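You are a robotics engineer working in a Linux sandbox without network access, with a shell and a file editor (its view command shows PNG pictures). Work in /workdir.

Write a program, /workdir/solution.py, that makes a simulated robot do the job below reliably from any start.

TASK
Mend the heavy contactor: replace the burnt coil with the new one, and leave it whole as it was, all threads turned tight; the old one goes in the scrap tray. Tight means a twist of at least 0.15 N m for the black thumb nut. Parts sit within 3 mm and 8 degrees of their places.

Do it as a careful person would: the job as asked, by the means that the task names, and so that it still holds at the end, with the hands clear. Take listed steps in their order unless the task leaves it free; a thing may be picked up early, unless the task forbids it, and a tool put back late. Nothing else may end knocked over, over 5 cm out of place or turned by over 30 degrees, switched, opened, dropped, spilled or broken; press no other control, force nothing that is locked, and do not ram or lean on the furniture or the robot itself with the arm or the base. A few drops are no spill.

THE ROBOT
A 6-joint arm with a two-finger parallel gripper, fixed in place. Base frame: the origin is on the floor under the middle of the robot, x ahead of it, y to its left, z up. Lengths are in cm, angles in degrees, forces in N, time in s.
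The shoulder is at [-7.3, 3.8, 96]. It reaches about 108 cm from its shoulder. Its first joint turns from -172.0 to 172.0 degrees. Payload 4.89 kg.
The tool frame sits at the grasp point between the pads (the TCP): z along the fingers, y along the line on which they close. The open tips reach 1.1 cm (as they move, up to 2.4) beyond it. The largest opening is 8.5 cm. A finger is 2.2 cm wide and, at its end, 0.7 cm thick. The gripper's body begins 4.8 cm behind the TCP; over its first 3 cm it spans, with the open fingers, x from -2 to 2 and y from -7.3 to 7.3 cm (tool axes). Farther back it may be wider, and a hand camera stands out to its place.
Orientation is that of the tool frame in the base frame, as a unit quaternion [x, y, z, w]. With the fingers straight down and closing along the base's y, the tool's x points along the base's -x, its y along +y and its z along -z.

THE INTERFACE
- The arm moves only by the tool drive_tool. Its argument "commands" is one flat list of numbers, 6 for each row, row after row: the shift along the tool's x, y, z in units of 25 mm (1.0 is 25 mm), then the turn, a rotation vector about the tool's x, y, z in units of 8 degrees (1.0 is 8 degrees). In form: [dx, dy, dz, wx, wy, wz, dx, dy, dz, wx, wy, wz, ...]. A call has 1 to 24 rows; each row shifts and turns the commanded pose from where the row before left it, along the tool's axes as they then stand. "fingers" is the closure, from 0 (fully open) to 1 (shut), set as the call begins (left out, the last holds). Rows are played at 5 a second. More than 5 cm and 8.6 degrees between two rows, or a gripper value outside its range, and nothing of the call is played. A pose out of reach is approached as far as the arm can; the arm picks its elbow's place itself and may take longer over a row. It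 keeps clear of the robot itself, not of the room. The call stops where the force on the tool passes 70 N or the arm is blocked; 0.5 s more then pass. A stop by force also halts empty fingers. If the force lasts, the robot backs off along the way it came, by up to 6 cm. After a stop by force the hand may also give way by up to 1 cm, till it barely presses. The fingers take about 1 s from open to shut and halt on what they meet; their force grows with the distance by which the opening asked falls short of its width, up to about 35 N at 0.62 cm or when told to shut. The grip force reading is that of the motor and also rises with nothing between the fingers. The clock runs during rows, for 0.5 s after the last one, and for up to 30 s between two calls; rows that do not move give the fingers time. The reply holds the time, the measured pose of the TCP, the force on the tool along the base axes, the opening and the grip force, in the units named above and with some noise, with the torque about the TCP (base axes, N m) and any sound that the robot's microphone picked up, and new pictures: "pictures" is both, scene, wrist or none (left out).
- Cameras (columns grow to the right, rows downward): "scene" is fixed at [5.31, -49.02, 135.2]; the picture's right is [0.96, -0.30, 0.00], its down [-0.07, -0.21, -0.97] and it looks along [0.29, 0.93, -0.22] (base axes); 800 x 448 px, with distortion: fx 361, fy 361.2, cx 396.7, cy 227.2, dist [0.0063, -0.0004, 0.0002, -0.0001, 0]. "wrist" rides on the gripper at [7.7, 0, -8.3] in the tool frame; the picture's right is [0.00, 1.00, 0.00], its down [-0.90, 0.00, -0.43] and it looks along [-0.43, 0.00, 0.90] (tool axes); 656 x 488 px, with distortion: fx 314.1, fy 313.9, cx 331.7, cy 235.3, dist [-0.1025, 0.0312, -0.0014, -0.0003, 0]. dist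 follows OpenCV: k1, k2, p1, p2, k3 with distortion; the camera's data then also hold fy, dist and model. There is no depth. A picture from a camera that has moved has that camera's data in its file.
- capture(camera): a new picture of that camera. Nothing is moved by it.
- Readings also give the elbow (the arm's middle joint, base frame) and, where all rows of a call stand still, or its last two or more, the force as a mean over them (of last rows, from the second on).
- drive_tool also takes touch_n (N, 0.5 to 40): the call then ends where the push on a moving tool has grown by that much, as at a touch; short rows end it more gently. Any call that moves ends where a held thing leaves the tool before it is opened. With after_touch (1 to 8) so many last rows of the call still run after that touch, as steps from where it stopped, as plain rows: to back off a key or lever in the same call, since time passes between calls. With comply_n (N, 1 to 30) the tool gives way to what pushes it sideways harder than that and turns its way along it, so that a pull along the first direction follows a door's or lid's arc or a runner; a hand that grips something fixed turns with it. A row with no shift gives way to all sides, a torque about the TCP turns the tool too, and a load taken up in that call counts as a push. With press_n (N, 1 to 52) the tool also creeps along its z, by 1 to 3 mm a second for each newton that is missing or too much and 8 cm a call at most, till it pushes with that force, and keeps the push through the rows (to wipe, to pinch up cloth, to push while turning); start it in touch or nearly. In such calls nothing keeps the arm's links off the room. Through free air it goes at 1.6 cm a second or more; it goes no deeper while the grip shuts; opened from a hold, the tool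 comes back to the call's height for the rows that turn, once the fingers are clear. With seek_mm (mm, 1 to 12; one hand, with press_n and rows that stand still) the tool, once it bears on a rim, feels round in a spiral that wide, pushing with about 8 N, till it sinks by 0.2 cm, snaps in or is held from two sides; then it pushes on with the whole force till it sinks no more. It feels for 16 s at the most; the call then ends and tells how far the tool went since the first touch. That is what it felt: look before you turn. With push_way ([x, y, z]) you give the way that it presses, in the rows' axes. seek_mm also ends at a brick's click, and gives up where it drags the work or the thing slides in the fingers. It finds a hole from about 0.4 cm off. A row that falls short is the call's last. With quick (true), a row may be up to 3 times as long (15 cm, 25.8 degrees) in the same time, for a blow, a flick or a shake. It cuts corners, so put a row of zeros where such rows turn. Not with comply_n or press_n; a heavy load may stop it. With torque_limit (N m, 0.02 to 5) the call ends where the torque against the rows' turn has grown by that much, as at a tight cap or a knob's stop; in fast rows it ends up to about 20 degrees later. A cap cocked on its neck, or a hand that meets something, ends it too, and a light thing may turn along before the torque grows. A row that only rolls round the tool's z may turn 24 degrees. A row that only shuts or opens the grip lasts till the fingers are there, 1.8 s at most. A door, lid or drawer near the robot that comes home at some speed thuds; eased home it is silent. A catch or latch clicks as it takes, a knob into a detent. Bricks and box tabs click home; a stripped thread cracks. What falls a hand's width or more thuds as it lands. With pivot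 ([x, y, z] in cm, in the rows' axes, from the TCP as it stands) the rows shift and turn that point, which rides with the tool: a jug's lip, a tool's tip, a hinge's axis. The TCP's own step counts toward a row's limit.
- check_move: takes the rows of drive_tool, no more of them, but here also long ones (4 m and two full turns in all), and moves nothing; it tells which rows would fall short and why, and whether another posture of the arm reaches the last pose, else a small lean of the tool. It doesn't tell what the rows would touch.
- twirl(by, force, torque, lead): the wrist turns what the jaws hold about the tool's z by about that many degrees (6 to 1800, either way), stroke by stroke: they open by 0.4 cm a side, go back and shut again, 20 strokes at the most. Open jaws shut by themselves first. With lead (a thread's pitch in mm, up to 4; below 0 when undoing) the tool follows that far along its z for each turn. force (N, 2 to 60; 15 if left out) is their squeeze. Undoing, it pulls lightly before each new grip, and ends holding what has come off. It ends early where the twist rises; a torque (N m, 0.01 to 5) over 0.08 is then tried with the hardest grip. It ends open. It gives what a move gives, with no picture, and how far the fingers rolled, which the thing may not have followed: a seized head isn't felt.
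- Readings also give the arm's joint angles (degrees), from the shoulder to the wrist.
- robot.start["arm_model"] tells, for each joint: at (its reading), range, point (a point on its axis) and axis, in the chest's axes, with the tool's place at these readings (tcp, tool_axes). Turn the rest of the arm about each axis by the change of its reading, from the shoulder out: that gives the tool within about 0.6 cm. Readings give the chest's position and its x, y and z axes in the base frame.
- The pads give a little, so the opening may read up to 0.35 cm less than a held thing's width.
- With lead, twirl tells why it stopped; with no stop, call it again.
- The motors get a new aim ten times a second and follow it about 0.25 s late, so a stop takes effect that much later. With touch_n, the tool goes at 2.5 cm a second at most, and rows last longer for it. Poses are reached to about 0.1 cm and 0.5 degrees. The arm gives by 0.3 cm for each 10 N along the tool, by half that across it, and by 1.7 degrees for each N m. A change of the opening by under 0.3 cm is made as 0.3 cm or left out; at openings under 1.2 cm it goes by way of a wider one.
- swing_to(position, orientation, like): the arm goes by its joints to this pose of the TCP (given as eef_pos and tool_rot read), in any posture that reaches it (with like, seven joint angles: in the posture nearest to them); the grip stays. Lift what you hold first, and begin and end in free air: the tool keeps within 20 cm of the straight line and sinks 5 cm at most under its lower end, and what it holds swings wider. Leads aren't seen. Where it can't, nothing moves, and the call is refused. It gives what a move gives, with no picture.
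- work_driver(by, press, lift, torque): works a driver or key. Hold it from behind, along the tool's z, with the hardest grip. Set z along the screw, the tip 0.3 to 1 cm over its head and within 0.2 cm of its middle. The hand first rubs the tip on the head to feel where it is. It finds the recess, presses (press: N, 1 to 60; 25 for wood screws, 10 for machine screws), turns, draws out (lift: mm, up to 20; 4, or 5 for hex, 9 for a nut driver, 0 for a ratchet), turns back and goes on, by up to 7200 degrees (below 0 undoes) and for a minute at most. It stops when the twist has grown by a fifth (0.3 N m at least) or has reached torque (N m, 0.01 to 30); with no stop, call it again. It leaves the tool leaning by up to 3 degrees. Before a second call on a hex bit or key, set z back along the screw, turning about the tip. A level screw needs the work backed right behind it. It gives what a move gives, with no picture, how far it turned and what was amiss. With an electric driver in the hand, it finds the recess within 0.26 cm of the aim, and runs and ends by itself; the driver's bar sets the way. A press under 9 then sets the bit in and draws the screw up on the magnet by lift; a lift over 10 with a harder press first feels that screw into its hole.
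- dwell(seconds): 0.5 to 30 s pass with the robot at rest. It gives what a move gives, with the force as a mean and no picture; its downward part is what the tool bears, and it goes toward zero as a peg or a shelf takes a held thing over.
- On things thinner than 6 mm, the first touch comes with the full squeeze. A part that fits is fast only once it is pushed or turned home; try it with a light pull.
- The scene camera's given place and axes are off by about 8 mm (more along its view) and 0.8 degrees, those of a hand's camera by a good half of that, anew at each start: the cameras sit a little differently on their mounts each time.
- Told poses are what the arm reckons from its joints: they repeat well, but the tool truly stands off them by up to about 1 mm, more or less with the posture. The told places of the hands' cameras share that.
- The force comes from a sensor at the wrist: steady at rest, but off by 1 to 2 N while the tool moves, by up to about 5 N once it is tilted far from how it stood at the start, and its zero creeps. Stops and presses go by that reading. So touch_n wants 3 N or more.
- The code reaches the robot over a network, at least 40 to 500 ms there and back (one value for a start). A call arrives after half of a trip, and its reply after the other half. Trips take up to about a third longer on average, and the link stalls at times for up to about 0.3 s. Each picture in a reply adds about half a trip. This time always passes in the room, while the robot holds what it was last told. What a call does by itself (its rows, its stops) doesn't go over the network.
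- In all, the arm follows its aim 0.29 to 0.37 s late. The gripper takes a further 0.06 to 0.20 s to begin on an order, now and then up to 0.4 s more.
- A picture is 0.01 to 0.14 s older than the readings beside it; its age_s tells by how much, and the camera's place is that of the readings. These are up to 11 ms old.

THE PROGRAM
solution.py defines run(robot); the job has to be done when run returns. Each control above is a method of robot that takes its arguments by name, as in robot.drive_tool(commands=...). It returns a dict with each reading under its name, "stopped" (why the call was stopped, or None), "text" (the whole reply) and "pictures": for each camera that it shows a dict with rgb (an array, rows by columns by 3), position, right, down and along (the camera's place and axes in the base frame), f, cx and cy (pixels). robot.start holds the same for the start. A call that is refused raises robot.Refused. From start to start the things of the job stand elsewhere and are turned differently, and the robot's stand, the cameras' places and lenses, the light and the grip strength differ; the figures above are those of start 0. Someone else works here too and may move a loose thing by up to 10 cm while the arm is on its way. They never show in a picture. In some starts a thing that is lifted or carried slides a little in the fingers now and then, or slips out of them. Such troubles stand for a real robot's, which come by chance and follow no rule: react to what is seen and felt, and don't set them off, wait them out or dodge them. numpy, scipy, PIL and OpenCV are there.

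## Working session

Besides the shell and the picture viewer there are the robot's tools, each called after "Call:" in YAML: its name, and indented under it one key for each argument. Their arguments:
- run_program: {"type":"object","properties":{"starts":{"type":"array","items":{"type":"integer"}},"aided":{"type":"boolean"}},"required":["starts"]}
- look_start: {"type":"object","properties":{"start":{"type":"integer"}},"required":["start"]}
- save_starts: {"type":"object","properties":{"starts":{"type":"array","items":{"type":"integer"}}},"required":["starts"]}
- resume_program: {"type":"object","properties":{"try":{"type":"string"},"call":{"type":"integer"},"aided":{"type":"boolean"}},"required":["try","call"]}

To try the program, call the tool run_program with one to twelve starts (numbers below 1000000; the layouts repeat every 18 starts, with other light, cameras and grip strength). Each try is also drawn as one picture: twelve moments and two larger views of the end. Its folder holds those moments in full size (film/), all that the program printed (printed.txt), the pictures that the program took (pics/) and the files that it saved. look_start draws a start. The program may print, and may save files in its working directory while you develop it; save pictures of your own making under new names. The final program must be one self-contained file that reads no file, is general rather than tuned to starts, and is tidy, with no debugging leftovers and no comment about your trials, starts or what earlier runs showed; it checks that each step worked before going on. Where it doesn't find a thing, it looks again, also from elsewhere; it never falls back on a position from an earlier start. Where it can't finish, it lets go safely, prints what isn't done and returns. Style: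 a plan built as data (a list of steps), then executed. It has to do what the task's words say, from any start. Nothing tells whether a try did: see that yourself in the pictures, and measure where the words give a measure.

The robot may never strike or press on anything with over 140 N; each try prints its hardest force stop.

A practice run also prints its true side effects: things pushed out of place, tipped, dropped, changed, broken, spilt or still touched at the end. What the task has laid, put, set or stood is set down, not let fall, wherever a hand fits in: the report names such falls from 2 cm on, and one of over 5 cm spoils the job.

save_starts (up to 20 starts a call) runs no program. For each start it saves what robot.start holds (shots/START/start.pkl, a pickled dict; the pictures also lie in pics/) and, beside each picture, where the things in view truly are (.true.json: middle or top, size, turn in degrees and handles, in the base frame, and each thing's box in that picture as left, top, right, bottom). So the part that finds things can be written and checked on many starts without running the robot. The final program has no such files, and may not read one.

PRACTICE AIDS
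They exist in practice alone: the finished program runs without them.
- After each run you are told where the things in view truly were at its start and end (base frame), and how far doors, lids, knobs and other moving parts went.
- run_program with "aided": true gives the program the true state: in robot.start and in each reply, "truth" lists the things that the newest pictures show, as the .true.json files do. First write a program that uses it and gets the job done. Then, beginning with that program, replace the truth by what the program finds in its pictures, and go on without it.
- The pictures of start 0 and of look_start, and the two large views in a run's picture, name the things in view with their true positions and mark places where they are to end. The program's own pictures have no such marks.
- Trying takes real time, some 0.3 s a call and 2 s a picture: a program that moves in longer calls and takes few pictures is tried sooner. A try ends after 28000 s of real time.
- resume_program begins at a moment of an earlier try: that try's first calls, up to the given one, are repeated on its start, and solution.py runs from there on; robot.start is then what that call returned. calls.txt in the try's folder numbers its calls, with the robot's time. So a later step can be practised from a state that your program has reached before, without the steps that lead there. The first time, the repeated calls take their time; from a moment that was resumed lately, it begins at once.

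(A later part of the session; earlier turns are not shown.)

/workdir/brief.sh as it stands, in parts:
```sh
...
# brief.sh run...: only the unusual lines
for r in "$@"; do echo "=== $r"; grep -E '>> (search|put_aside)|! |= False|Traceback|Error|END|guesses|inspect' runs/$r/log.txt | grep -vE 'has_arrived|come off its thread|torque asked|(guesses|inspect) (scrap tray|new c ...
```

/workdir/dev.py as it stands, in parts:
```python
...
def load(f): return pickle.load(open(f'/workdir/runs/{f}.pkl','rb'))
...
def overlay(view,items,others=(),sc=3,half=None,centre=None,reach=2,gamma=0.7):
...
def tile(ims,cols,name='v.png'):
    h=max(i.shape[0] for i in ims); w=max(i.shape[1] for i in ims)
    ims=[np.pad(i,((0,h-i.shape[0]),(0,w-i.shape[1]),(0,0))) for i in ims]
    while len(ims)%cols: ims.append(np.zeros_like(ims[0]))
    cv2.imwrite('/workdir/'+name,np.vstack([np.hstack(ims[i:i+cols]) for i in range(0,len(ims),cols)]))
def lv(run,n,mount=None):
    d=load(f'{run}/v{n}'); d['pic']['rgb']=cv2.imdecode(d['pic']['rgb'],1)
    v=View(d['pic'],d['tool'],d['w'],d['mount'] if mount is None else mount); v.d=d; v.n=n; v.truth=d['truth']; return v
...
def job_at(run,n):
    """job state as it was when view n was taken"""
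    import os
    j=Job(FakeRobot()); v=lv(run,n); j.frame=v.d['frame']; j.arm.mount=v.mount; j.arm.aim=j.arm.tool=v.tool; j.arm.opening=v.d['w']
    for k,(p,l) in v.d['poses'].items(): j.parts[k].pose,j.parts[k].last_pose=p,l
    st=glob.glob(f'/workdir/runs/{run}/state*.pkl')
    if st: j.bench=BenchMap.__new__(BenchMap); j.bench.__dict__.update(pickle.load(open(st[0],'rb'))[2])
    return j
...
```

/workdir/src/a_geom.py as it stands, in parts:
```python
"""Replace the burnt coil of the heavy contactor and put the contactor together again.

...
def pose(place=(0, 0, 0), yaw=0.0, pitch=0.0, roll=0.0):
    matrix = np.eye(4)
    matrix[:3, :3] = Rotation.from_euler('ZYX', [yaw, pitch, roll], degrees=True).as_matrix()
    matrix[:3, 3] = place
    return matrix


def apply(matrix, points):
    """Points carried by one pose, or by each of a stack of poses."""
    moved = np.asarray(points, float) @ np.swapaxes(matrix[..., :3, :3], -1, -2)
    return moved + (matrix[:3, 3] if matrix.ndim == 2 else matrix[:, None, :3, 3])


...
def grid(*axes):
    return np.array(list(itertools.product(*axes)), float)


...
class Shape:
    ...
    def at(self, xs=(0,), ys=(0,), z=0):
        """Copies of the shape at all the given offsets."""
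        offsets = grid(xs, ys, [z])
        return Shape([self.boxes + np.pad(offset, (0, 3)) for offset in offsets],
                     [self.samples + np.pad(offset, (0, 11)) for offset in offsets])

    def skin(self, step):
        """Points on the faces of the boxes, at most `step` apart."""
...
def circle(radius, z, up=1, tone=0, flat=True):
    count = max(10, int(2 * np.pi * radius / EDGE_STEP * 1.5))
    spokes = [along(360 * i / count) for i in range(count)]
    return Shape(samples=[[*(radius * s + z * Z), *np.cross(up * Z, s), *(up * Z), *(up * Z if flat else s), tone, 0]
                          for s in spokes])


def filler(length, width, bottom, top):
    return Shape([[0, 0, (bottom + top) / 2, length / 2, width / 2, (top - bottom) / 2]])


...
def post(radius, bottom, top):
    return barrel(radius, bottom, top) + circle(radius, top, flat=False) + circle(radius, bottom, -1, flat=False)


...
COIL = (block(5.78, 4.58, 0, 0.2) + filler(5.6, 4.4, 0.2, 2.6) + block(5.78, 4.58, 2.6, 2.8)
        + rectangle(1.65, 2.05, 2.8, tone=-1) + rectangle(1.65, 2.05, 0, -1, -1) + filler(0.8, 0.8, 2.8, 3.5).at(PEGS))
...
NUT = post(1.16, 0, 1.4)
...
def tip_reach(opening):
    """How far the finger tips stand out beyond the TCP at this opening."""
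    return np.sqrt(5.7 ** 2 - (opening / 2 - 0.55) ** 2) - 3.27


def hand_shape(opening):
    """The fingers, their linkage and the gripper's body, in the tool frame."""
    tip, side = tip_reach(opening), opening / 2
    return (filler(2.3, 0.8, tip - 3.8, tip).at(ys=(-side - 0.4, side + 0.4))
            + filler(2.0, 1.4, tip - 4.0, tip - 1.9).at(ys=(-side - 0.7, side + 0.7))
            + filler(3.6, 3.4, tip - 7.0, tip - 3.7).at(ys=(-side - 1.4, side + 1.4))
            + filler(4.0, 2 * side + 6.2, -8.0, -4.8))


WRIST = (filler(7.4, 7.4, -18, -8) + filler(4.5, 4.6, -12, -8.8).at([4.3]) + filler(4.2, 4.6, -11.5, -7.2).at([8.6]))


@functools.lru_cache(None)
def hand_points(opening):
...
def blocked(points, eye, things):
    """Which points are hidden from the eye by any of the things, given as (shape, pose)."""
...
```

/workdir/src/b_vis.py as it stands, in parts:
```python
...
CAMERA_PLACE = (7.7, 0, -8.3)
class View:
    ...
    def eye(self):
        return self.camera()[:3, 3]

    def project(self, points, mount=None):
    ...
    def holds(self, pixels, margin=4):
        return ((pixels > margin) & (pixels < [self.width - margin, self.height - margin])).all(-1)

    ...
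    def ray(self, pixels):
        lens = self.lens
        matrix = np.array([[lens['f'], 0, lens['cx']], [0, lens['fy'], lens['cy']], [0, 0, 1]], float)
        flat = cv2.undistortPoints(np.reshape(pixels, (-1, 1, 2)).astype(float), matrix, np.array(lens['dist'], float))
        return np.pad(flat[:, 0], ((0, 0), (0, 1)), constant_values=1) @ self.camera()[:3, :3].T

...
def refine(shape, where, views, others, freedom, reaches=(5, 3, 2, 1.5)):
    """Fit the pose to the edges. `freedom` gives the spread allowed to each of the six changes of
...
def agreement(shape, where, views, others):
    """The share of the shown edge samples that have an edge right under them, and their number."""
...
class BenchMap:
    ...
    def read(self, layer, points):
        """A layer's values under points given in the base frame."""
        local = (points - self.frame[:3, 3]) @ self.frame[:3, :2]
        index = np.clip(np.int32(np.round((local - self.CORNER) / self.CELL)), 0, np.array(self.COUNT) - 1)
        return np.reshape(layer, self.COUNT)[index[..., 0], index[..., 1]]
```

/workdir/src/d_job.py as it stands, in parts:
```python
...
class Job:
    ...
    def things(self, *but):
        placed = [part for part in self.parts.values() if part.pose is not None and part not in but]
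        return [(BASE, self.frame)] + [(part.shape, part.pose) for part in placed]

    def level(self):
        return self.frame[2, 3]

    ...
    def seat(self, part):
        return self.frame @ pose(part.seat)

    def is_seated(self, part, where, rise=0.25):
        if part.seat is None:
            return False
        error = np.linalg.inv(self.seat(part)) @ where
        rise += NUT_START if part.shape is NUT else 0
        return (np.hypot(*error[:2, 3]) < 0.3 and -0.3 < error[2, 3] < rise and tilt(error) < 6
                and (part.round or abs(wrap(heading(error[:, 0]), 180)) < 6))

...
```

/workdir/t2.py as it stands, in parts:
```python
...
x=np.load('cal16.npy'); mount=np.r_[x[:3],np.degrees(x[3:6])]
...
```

View /workdir/v.png

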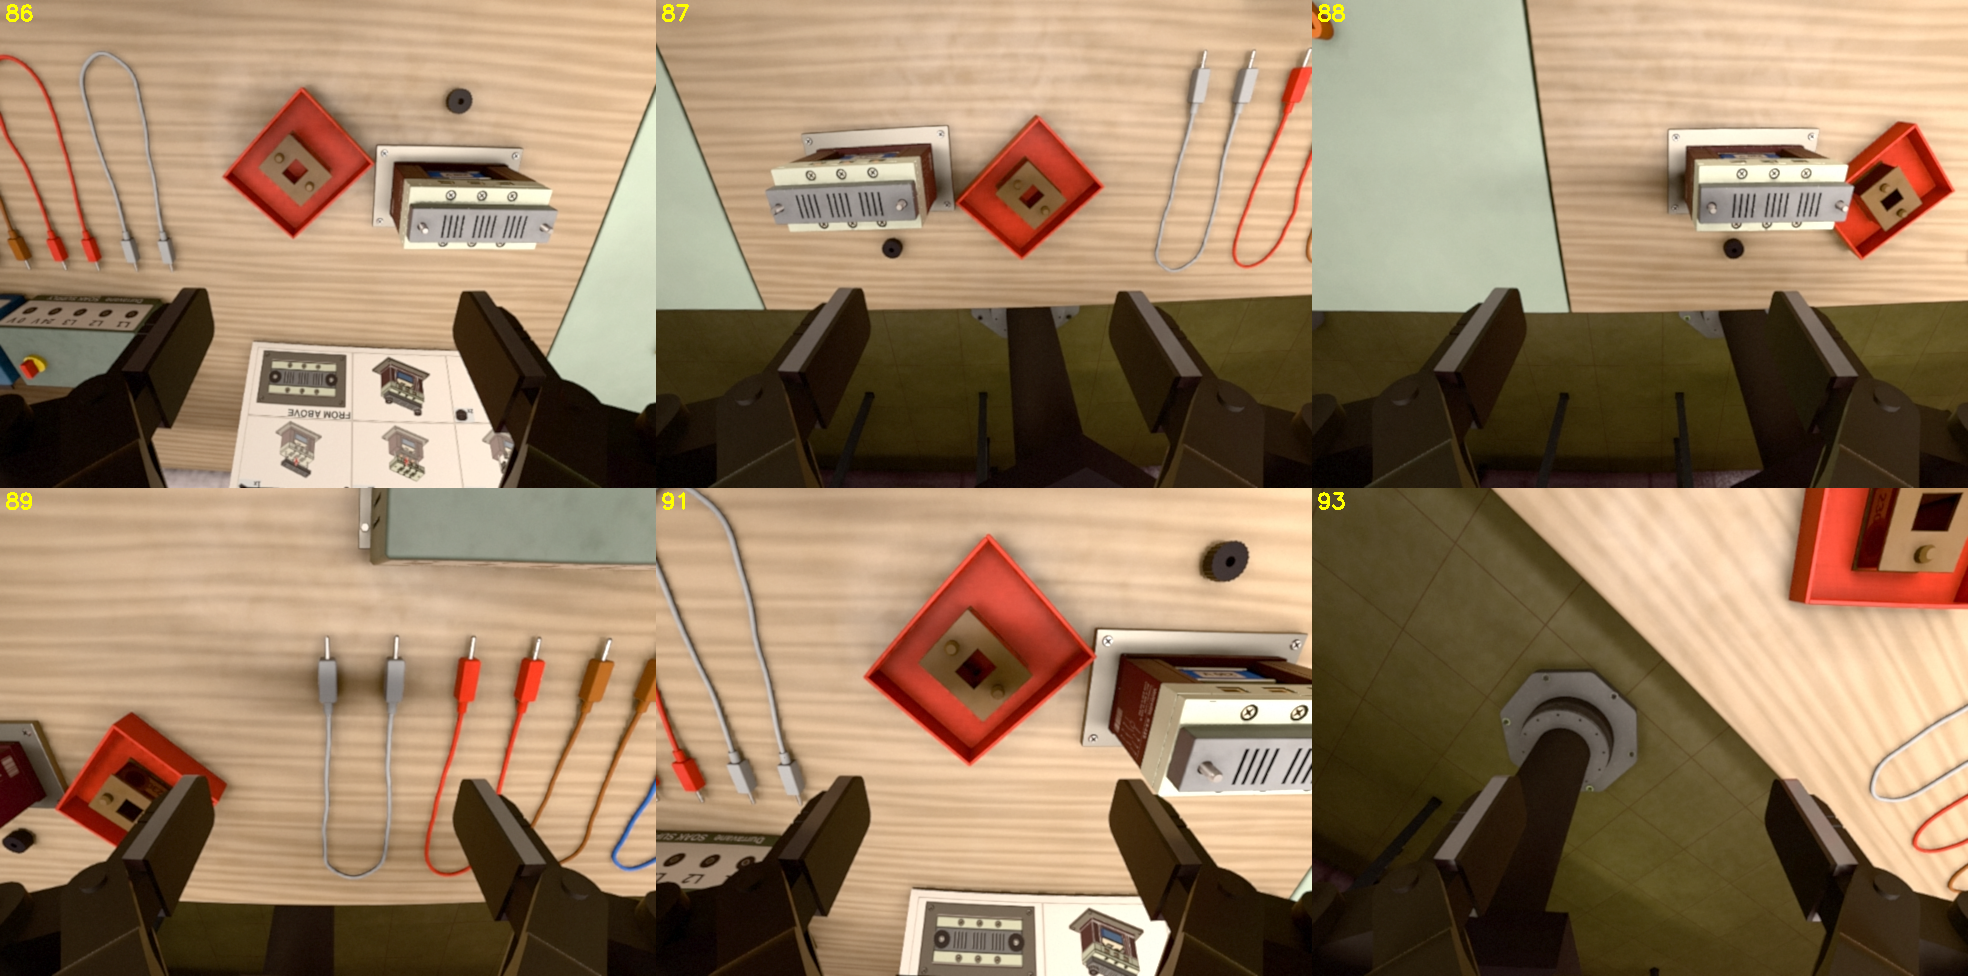

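```bash
cd /workdir && python3 - <<'EOF'
s=open('src/a_geom.py').read()
a=s.index("def hand_shape"); b=s.index("WRIST =")
s=s[:a]+'''def hand_shape(opening):
    """The fingers, their linkage and the gripper's body, in the tool frame."""
    tip, side = tip_reach(opening), opening / 2
    swing = np.arcsin((side - 0.55) / 5.7) + 0.98
    pin, elbow = np.array([side + 2.55, tip - 5.1]), np.array([3.06 + 3.18 * np.sin(swing), 3.18 * np.cos(swing) - 8.35])
    links = [filler(2.8, 1.5, z - 0.75, z + 0.75).at(ys=(-y, y)) for y, z in np.linspace(pin, elbow, 5)]
    return sum(links, filler(2.3, 0.8, tip - 3.8, tip).at(ys=(-side - 0.4, side + 0.4))
               + filler(2.0, 1.4, tip - 4.0, tip - 1.9).at(ys=(-side - 0.7, side + 0.7))
               + filler(3.9, 2.4, tip - 7.0, tip - 3.7).at(ys=(-side - 0.9, side + 0.9))
               + filler(4.0, 2 * side + 5.0, -8.0, -4.8) + filler(2.8, 2 * elbow[0], -9.0, elbow[1]))


'''+s[b:]
open('src/a_geom.py','w').write(s)
EOF
cat > t12.py <<'EOF'
from dev import *
ims=[]
for r,n in (('011_start103',76),('011_start103',77),('010_start9',29)):
    v=lv(r,n); im=np.asarray(v.lens['rgb'])[:,:,::-1]; im=(255*(im/255.)**0.5).astype(np.uint8).copy()
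    px=grid(range(0,656,4),range(0,488,4)); pts=v.eye()+v.ray(px)*20
    for p in px[blocked(pts,v.eye(),[v.hand])]: cv2.circle(im,tuple(map(int,p)),0,(0,255,255))
    ims.append(im)
tile(ims,3,'v2.png')
ims=[]
for r,ns,name in (('011_start100',(12,13),'left nut'),('010_start16',(13,14),'left nut'),('011_start103',(14,15),'left nut'),('011_start103',(75,76),'right nut'),('011_start108',(54,57),'right nut'),('010_start3',(22,23),'right nut')):
  for n in ns:
    j=job_at(r,n); v=lv(r,n); p=j.parts[name]
    tr=[np.array(t['centre']) for t in v.truth if 'nut' in t['name']]; c=min(tr,key=lambda c:np.linalg.norm(c-v.tool[:3,3]))
    T=pose(c-0.7*Z); T=j.seat(p) if j.is_seated(p,T) else T
    ims.append(overlay(v,[(NUT,T)],j.things(p),sc=4,half=(55,55),gamma=0.45))
tile(ims,4)
EOF
python3 t12.py
```

```text
(no output)
```

View /workdir/v2.png

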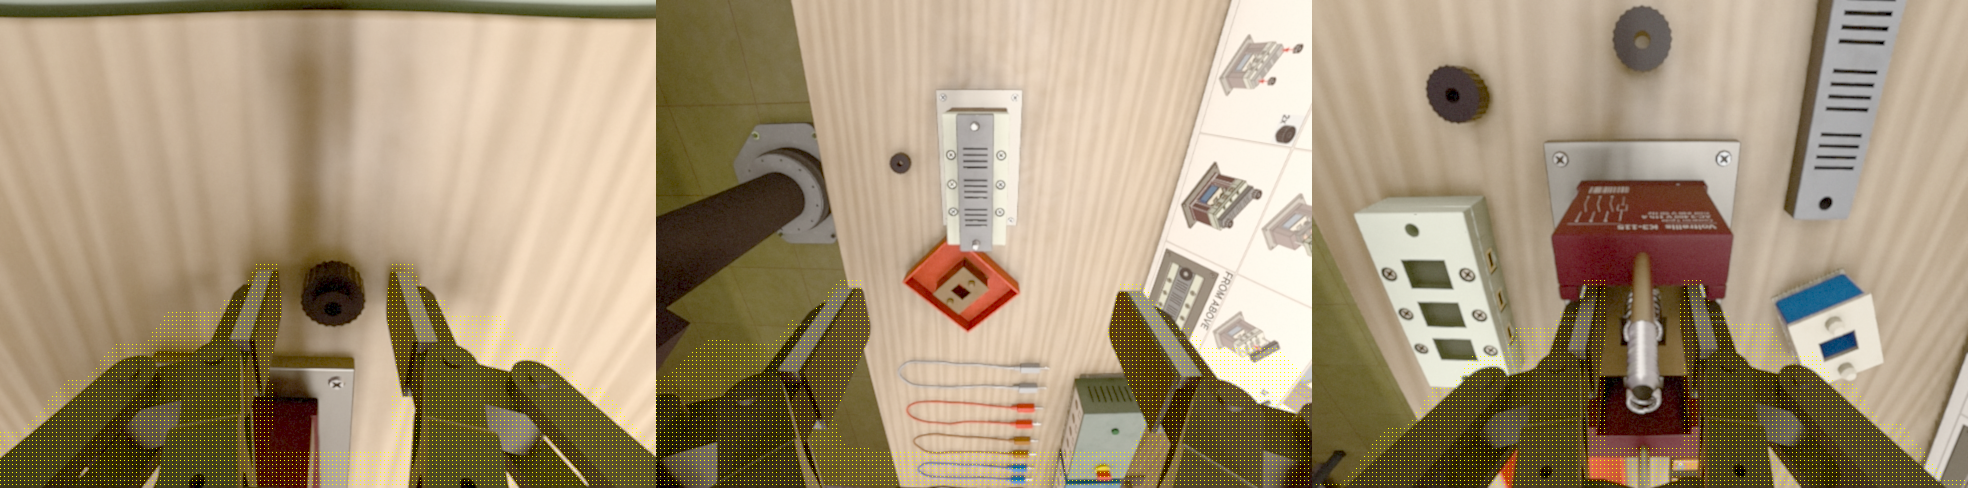

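View /workdir/v.png

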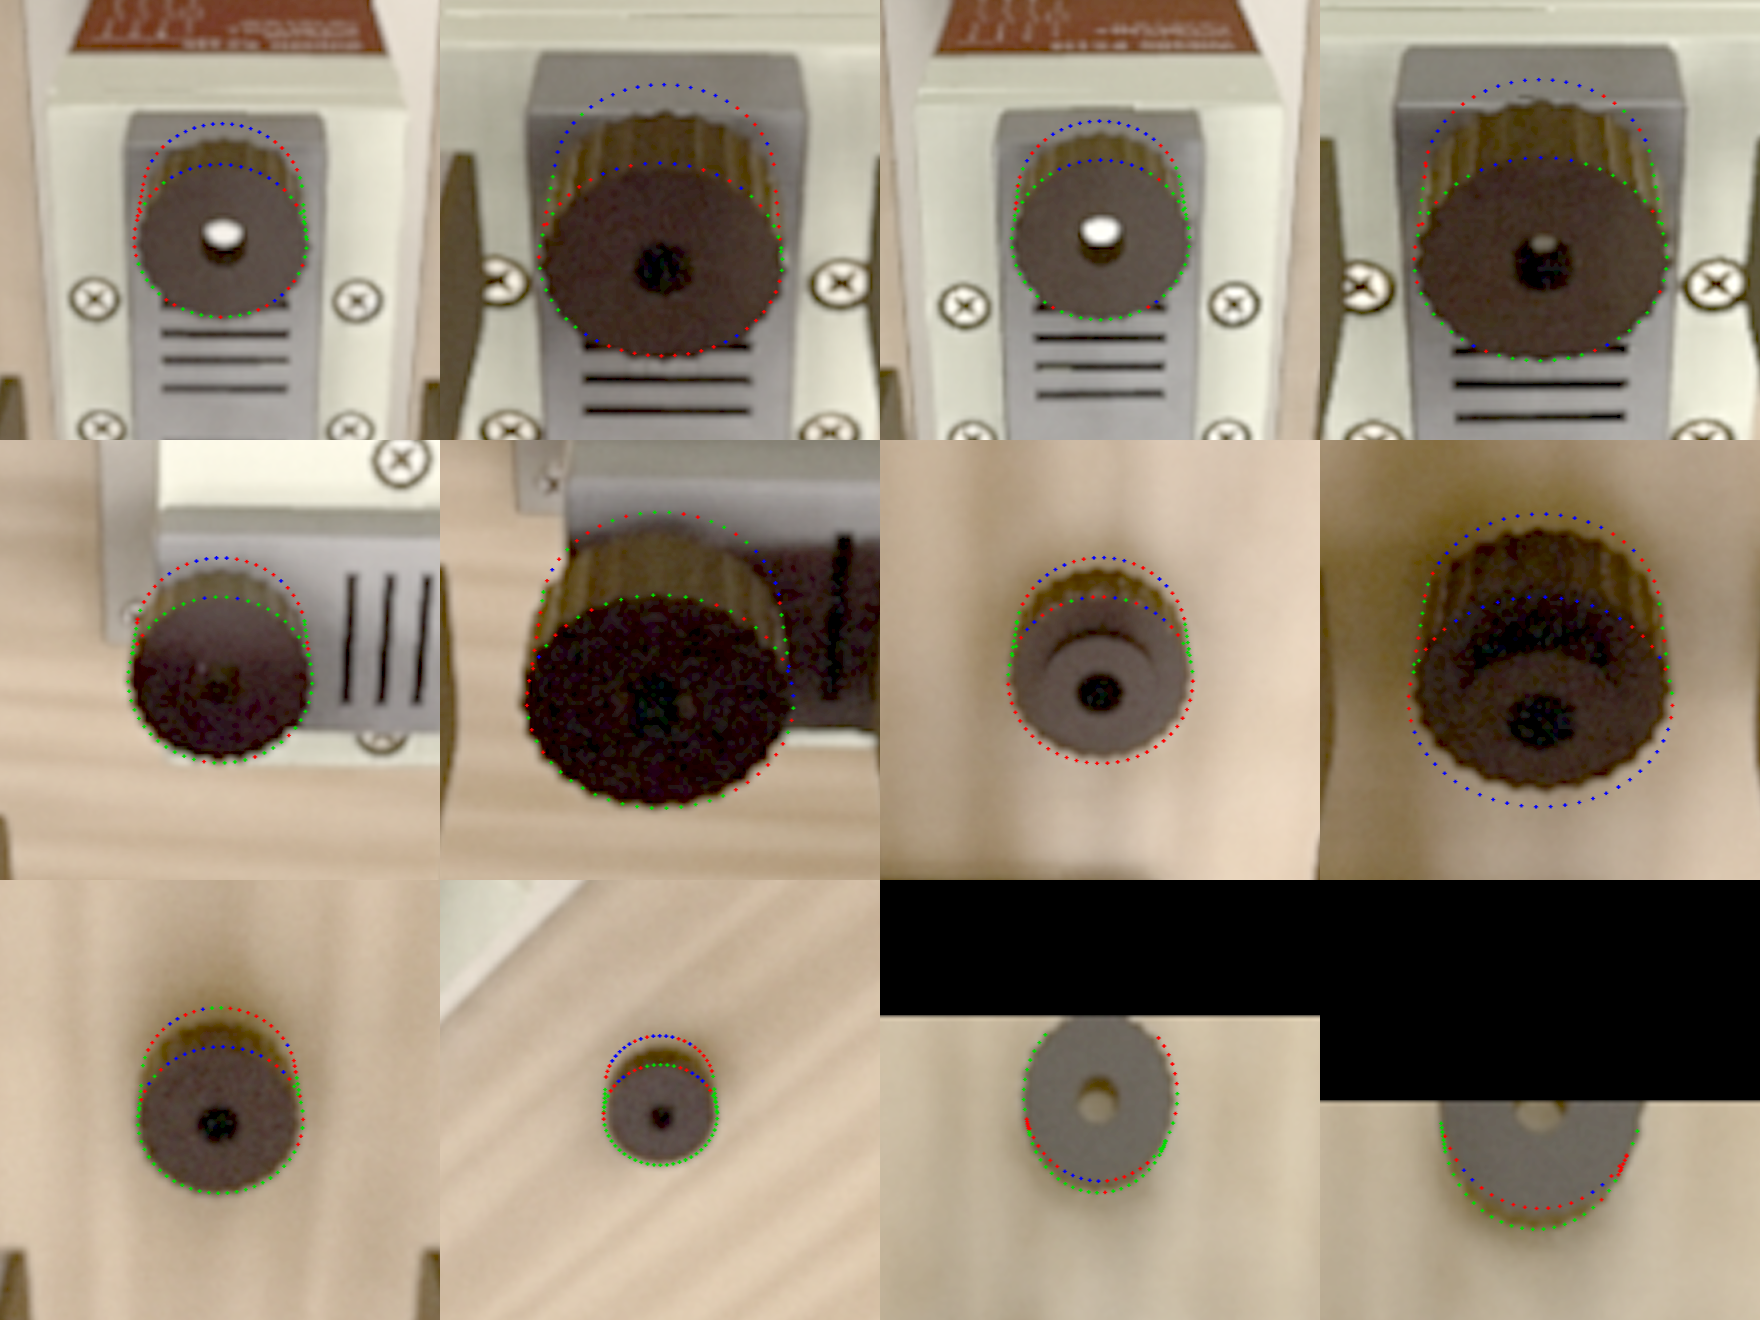

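```bash
cd /workdir
cat > t13.py <<'EOF'
from dev import *
def nut(R,rc,hc,H,rh):
    return post(rc,0,hc)+post(R,hc,H)+circle(rh,H,tone=-1)+circle(rh,0,-1,-1)
data=[]
for r in ['010_start16','010_start3','010_start2','010_start9']+['011_start%d'%i for i in range(100,112)]:
    L=open(f'runs/{r}/log.txt').read().split('\n')
    for name in ('left nut','right nut'):
        ns=[int(l.split('[v')[1].split(']')[0]) for l in L if f'fit {name} [v' in l and ' 10.80 ' in l and l.split('[v')[1].split(']')[0].isdigit()][:2]
        j=job_at(r,ns[0]); data.append((j.seat(j.parts[name]),[lv(r,n) for n in ns],j.things(j.parts[name])))
def sc(p):
    s=nut(*p); return np.mean([agreement(s,T,V,o)[0] for T,V,o in data])
p=np.array([1.16,.7,.35,1.4,.3]); print(sc(p))
for k in (2,0,3,4,2):
    c=[(sc(p+d*np.eye(5)[k]),d) for d in (-.09,-.06,-.03,0,.03,.06,.09)]
    p[k]+=max(c)[1]; print(p.round(2),np.round([x[0] for x in c],3))
s=nut(*p); e=[]
for T,V,o in data:
    e.append([(np.linalg.inv(v.tool)[:3,:3]@(refine(s,T,[v],o,[.3,.3,0,0,0,0],(4,2.5,1.5))-T)[:3,3])[0] for v in V])
print(np.mean(e,0),np.std(e,0),np.abs(e).max(0))
j=job_at('011_start103',75); V=[lv('011_start103',n) for n in (73,74,75,76)]
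T0=pose((*j.parts['right nut'].pose[:2,3],j.level()+1.4),0,0,180)
for rc in (.6,.65,.7,.75,.8):
    s=nut(p[0],rc,*p[2:]); T=refine(s,T0,V,[],[.3,.3,0,0,0,0]); U=refine(s,pose((*T0[:2,3],j.level())),V,[],[.3,.3,0,0,0,0]); print(rc,agreement(s,T,V,[]),agreement(s,U,V,[]))
EOF
timeout 550 python3 t13.py
```

```text
0.6680757786602658
[1.16 0.7  0.41 1.4  0.3 ] [0.623 0.639 0.653 0.668 0.681 0.69  0.69 ]
[1.16 0.7  0.41 1.4  0.3 ] [0.276 0.478 0.641 0.69  0.599 0.414 0.254]
[1.16 0.7  0.41 1.43 0.3 ] [0.582 0.629 0.668 0.69  0.69  0.67  0.631]
[1.16 0.7  0.41 1.43 0.3 ] [0.668 0.675 0.687 0.69  0.685 0.664 0.632]
[1.16 0.7  0.44 1.43 0.3 ] [0.656 0.668 0.681 0.69  0.69  0.683 0.668]
[0.00512357 0.01463497] [0.02495541 0.03311301] [0.07776407 0.09921815]
0.6 (np.float64(0.5889981461265784), 576) (np.float64(0.5053841024306321), 400)
0.65 (np.float64(0.5889652596844882), 584) (np.float64(0.504123792948262), 401)
0.7 (np.float64(0.5975262639829223), 596) (np.float64(0.5016219378964091), 403)
0.75 (np.float64(0.5960803411420226), 615) (np.float64(0.5005107930566364), 405)
0.8 (np.float64(0.5853713614413726), 624) (np.float64(0.4954424287837106), 412)
```

```bash
cd /workdir && cat > t14.py <<'EOF'
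from dev import *
ims=[]
for name in ('new coil','burnt coil'):
  best={}
  for r in ['011_start%d'%i for i in (101,102,105,107,108)]:
    for n in range(9,60):
        try: d=load(f'{r}/v{n}')
        except: break
        for t in d['truth']:
            if t['name']!=name or t['centre'][2]>76.5: continue
            T=pose(np.array(t['centre'])-1.7*Z,t['yaw']); eye=apply(d['tool'],CAMERA_PLACE); s=apply(np.linalg.inv(T),eye)-1.4*Z
            for side in ((0,1),(0,-1),(1,0),(-1,0)):
                q=(s[:2]@side-2.5)/np.linalg.norm(s)**2
                if q>best.get(side,(0,))[0]:
                    v=lv(r,n)
                    pts=apply(T,COIL.skin(1))
                    if v.holds(v.project(pts)).all() and not blocked(pts,v.eye(),[v.hand]).any(): best[side]=(q,r,n,T)
  for side,(q,r,n,T) in sorted(best.items()):
    v=lv(r,n); c=v.project(apply(T,1.4*Z)); h=4.6*314/np.linalg.norm(T[:3,3]-v.eye()); sc=200/h
    im=cv2.warpAffine(np.asarray(v.lens['rgb'])[:,:,::-1],np.array([[sc,0,200-sc*c[0]],[0,sc,200-sc*c[1]]]),(400,400),flags=cv2.INTER_CUBIC)
    im=(255*(im/255.)**0.7).astype(np.uint8).copy(); cv2.putText(im,f'{name} {side}',(5,20),0,0.6,(0,255,255),2); ims.append(im)
tile(ims,4)
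EOF
timeout 550 python3 t14.py; grep -h feel_down runs/011_*/log.txt | awk '$5>0.24 || $7!="0.00"' | cut -c1-110
```

```text
  530.7      feel_down True short 0.27 slide 0.00 xy [0.08 0.01] F [-0.2, -0.1, 1.0] w 2.41
  783.6      feel_down True short 0.47 slide 0.45 xy [0.   0.09] F [0.1, 0.7, -2.1] w 4.61
  908.0      feel_down True short 0.30 slide 0.24 xy [-0.03 -0.01] F [-0.1, 0.0, 0.7] w 2.99
  551.3      feel_down True short 0.27 slide 0.00 xy [-0.01 -0.04] F [0.0, 1.0, 0.7] w 2.4
  832.6      feel_down True short 0.27 slide 0.07 xy [-0.06 -0.04] F [0.5, 0.8, 0.6] w 3.99
  359.2      feel_down False short 1.94 slide 0.24 xy [-0.14  0.11] F [-3.7, 4.1, 0.9] w 2.41
  614.6      feel_down True short 0.45 slide 0.00 xy [0.01 0.06] F [-0.3, 0.1, 0.8] w 2.41
  320.9      feel_down True short 0.28 slide 0.00 xy [ 0.05 -0.04] F [-0.1, 0.1, 0.1] w 2.41
  527.1      feel_down True short 0.25 slide 0.00 xy [-0.05 -0.08] F [-0.1, 0.3, 0.8] w 2.41
  541.2      feel_down True short 0.37 slide 0.00 xy [-0.01 -0.08] F [0.4, 0.3, -0.1] w 2.4
  706.0      feel_down True short 0.69 slide 0.00 xy [0.04 0.04] F [-0.2, 0.0, -1.7] w 4.6
  319.3      feel_down True short 0.30 slide 0.00 xy [ 0.04 -0.05] F [0.2, -0.1, 0.7] w 2.4
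  849.5      feel_down True short 0.37 slide 0.31 xy [ 0.07 -0.04] F [0.5, 0.1, 0.2] w 3.0
```

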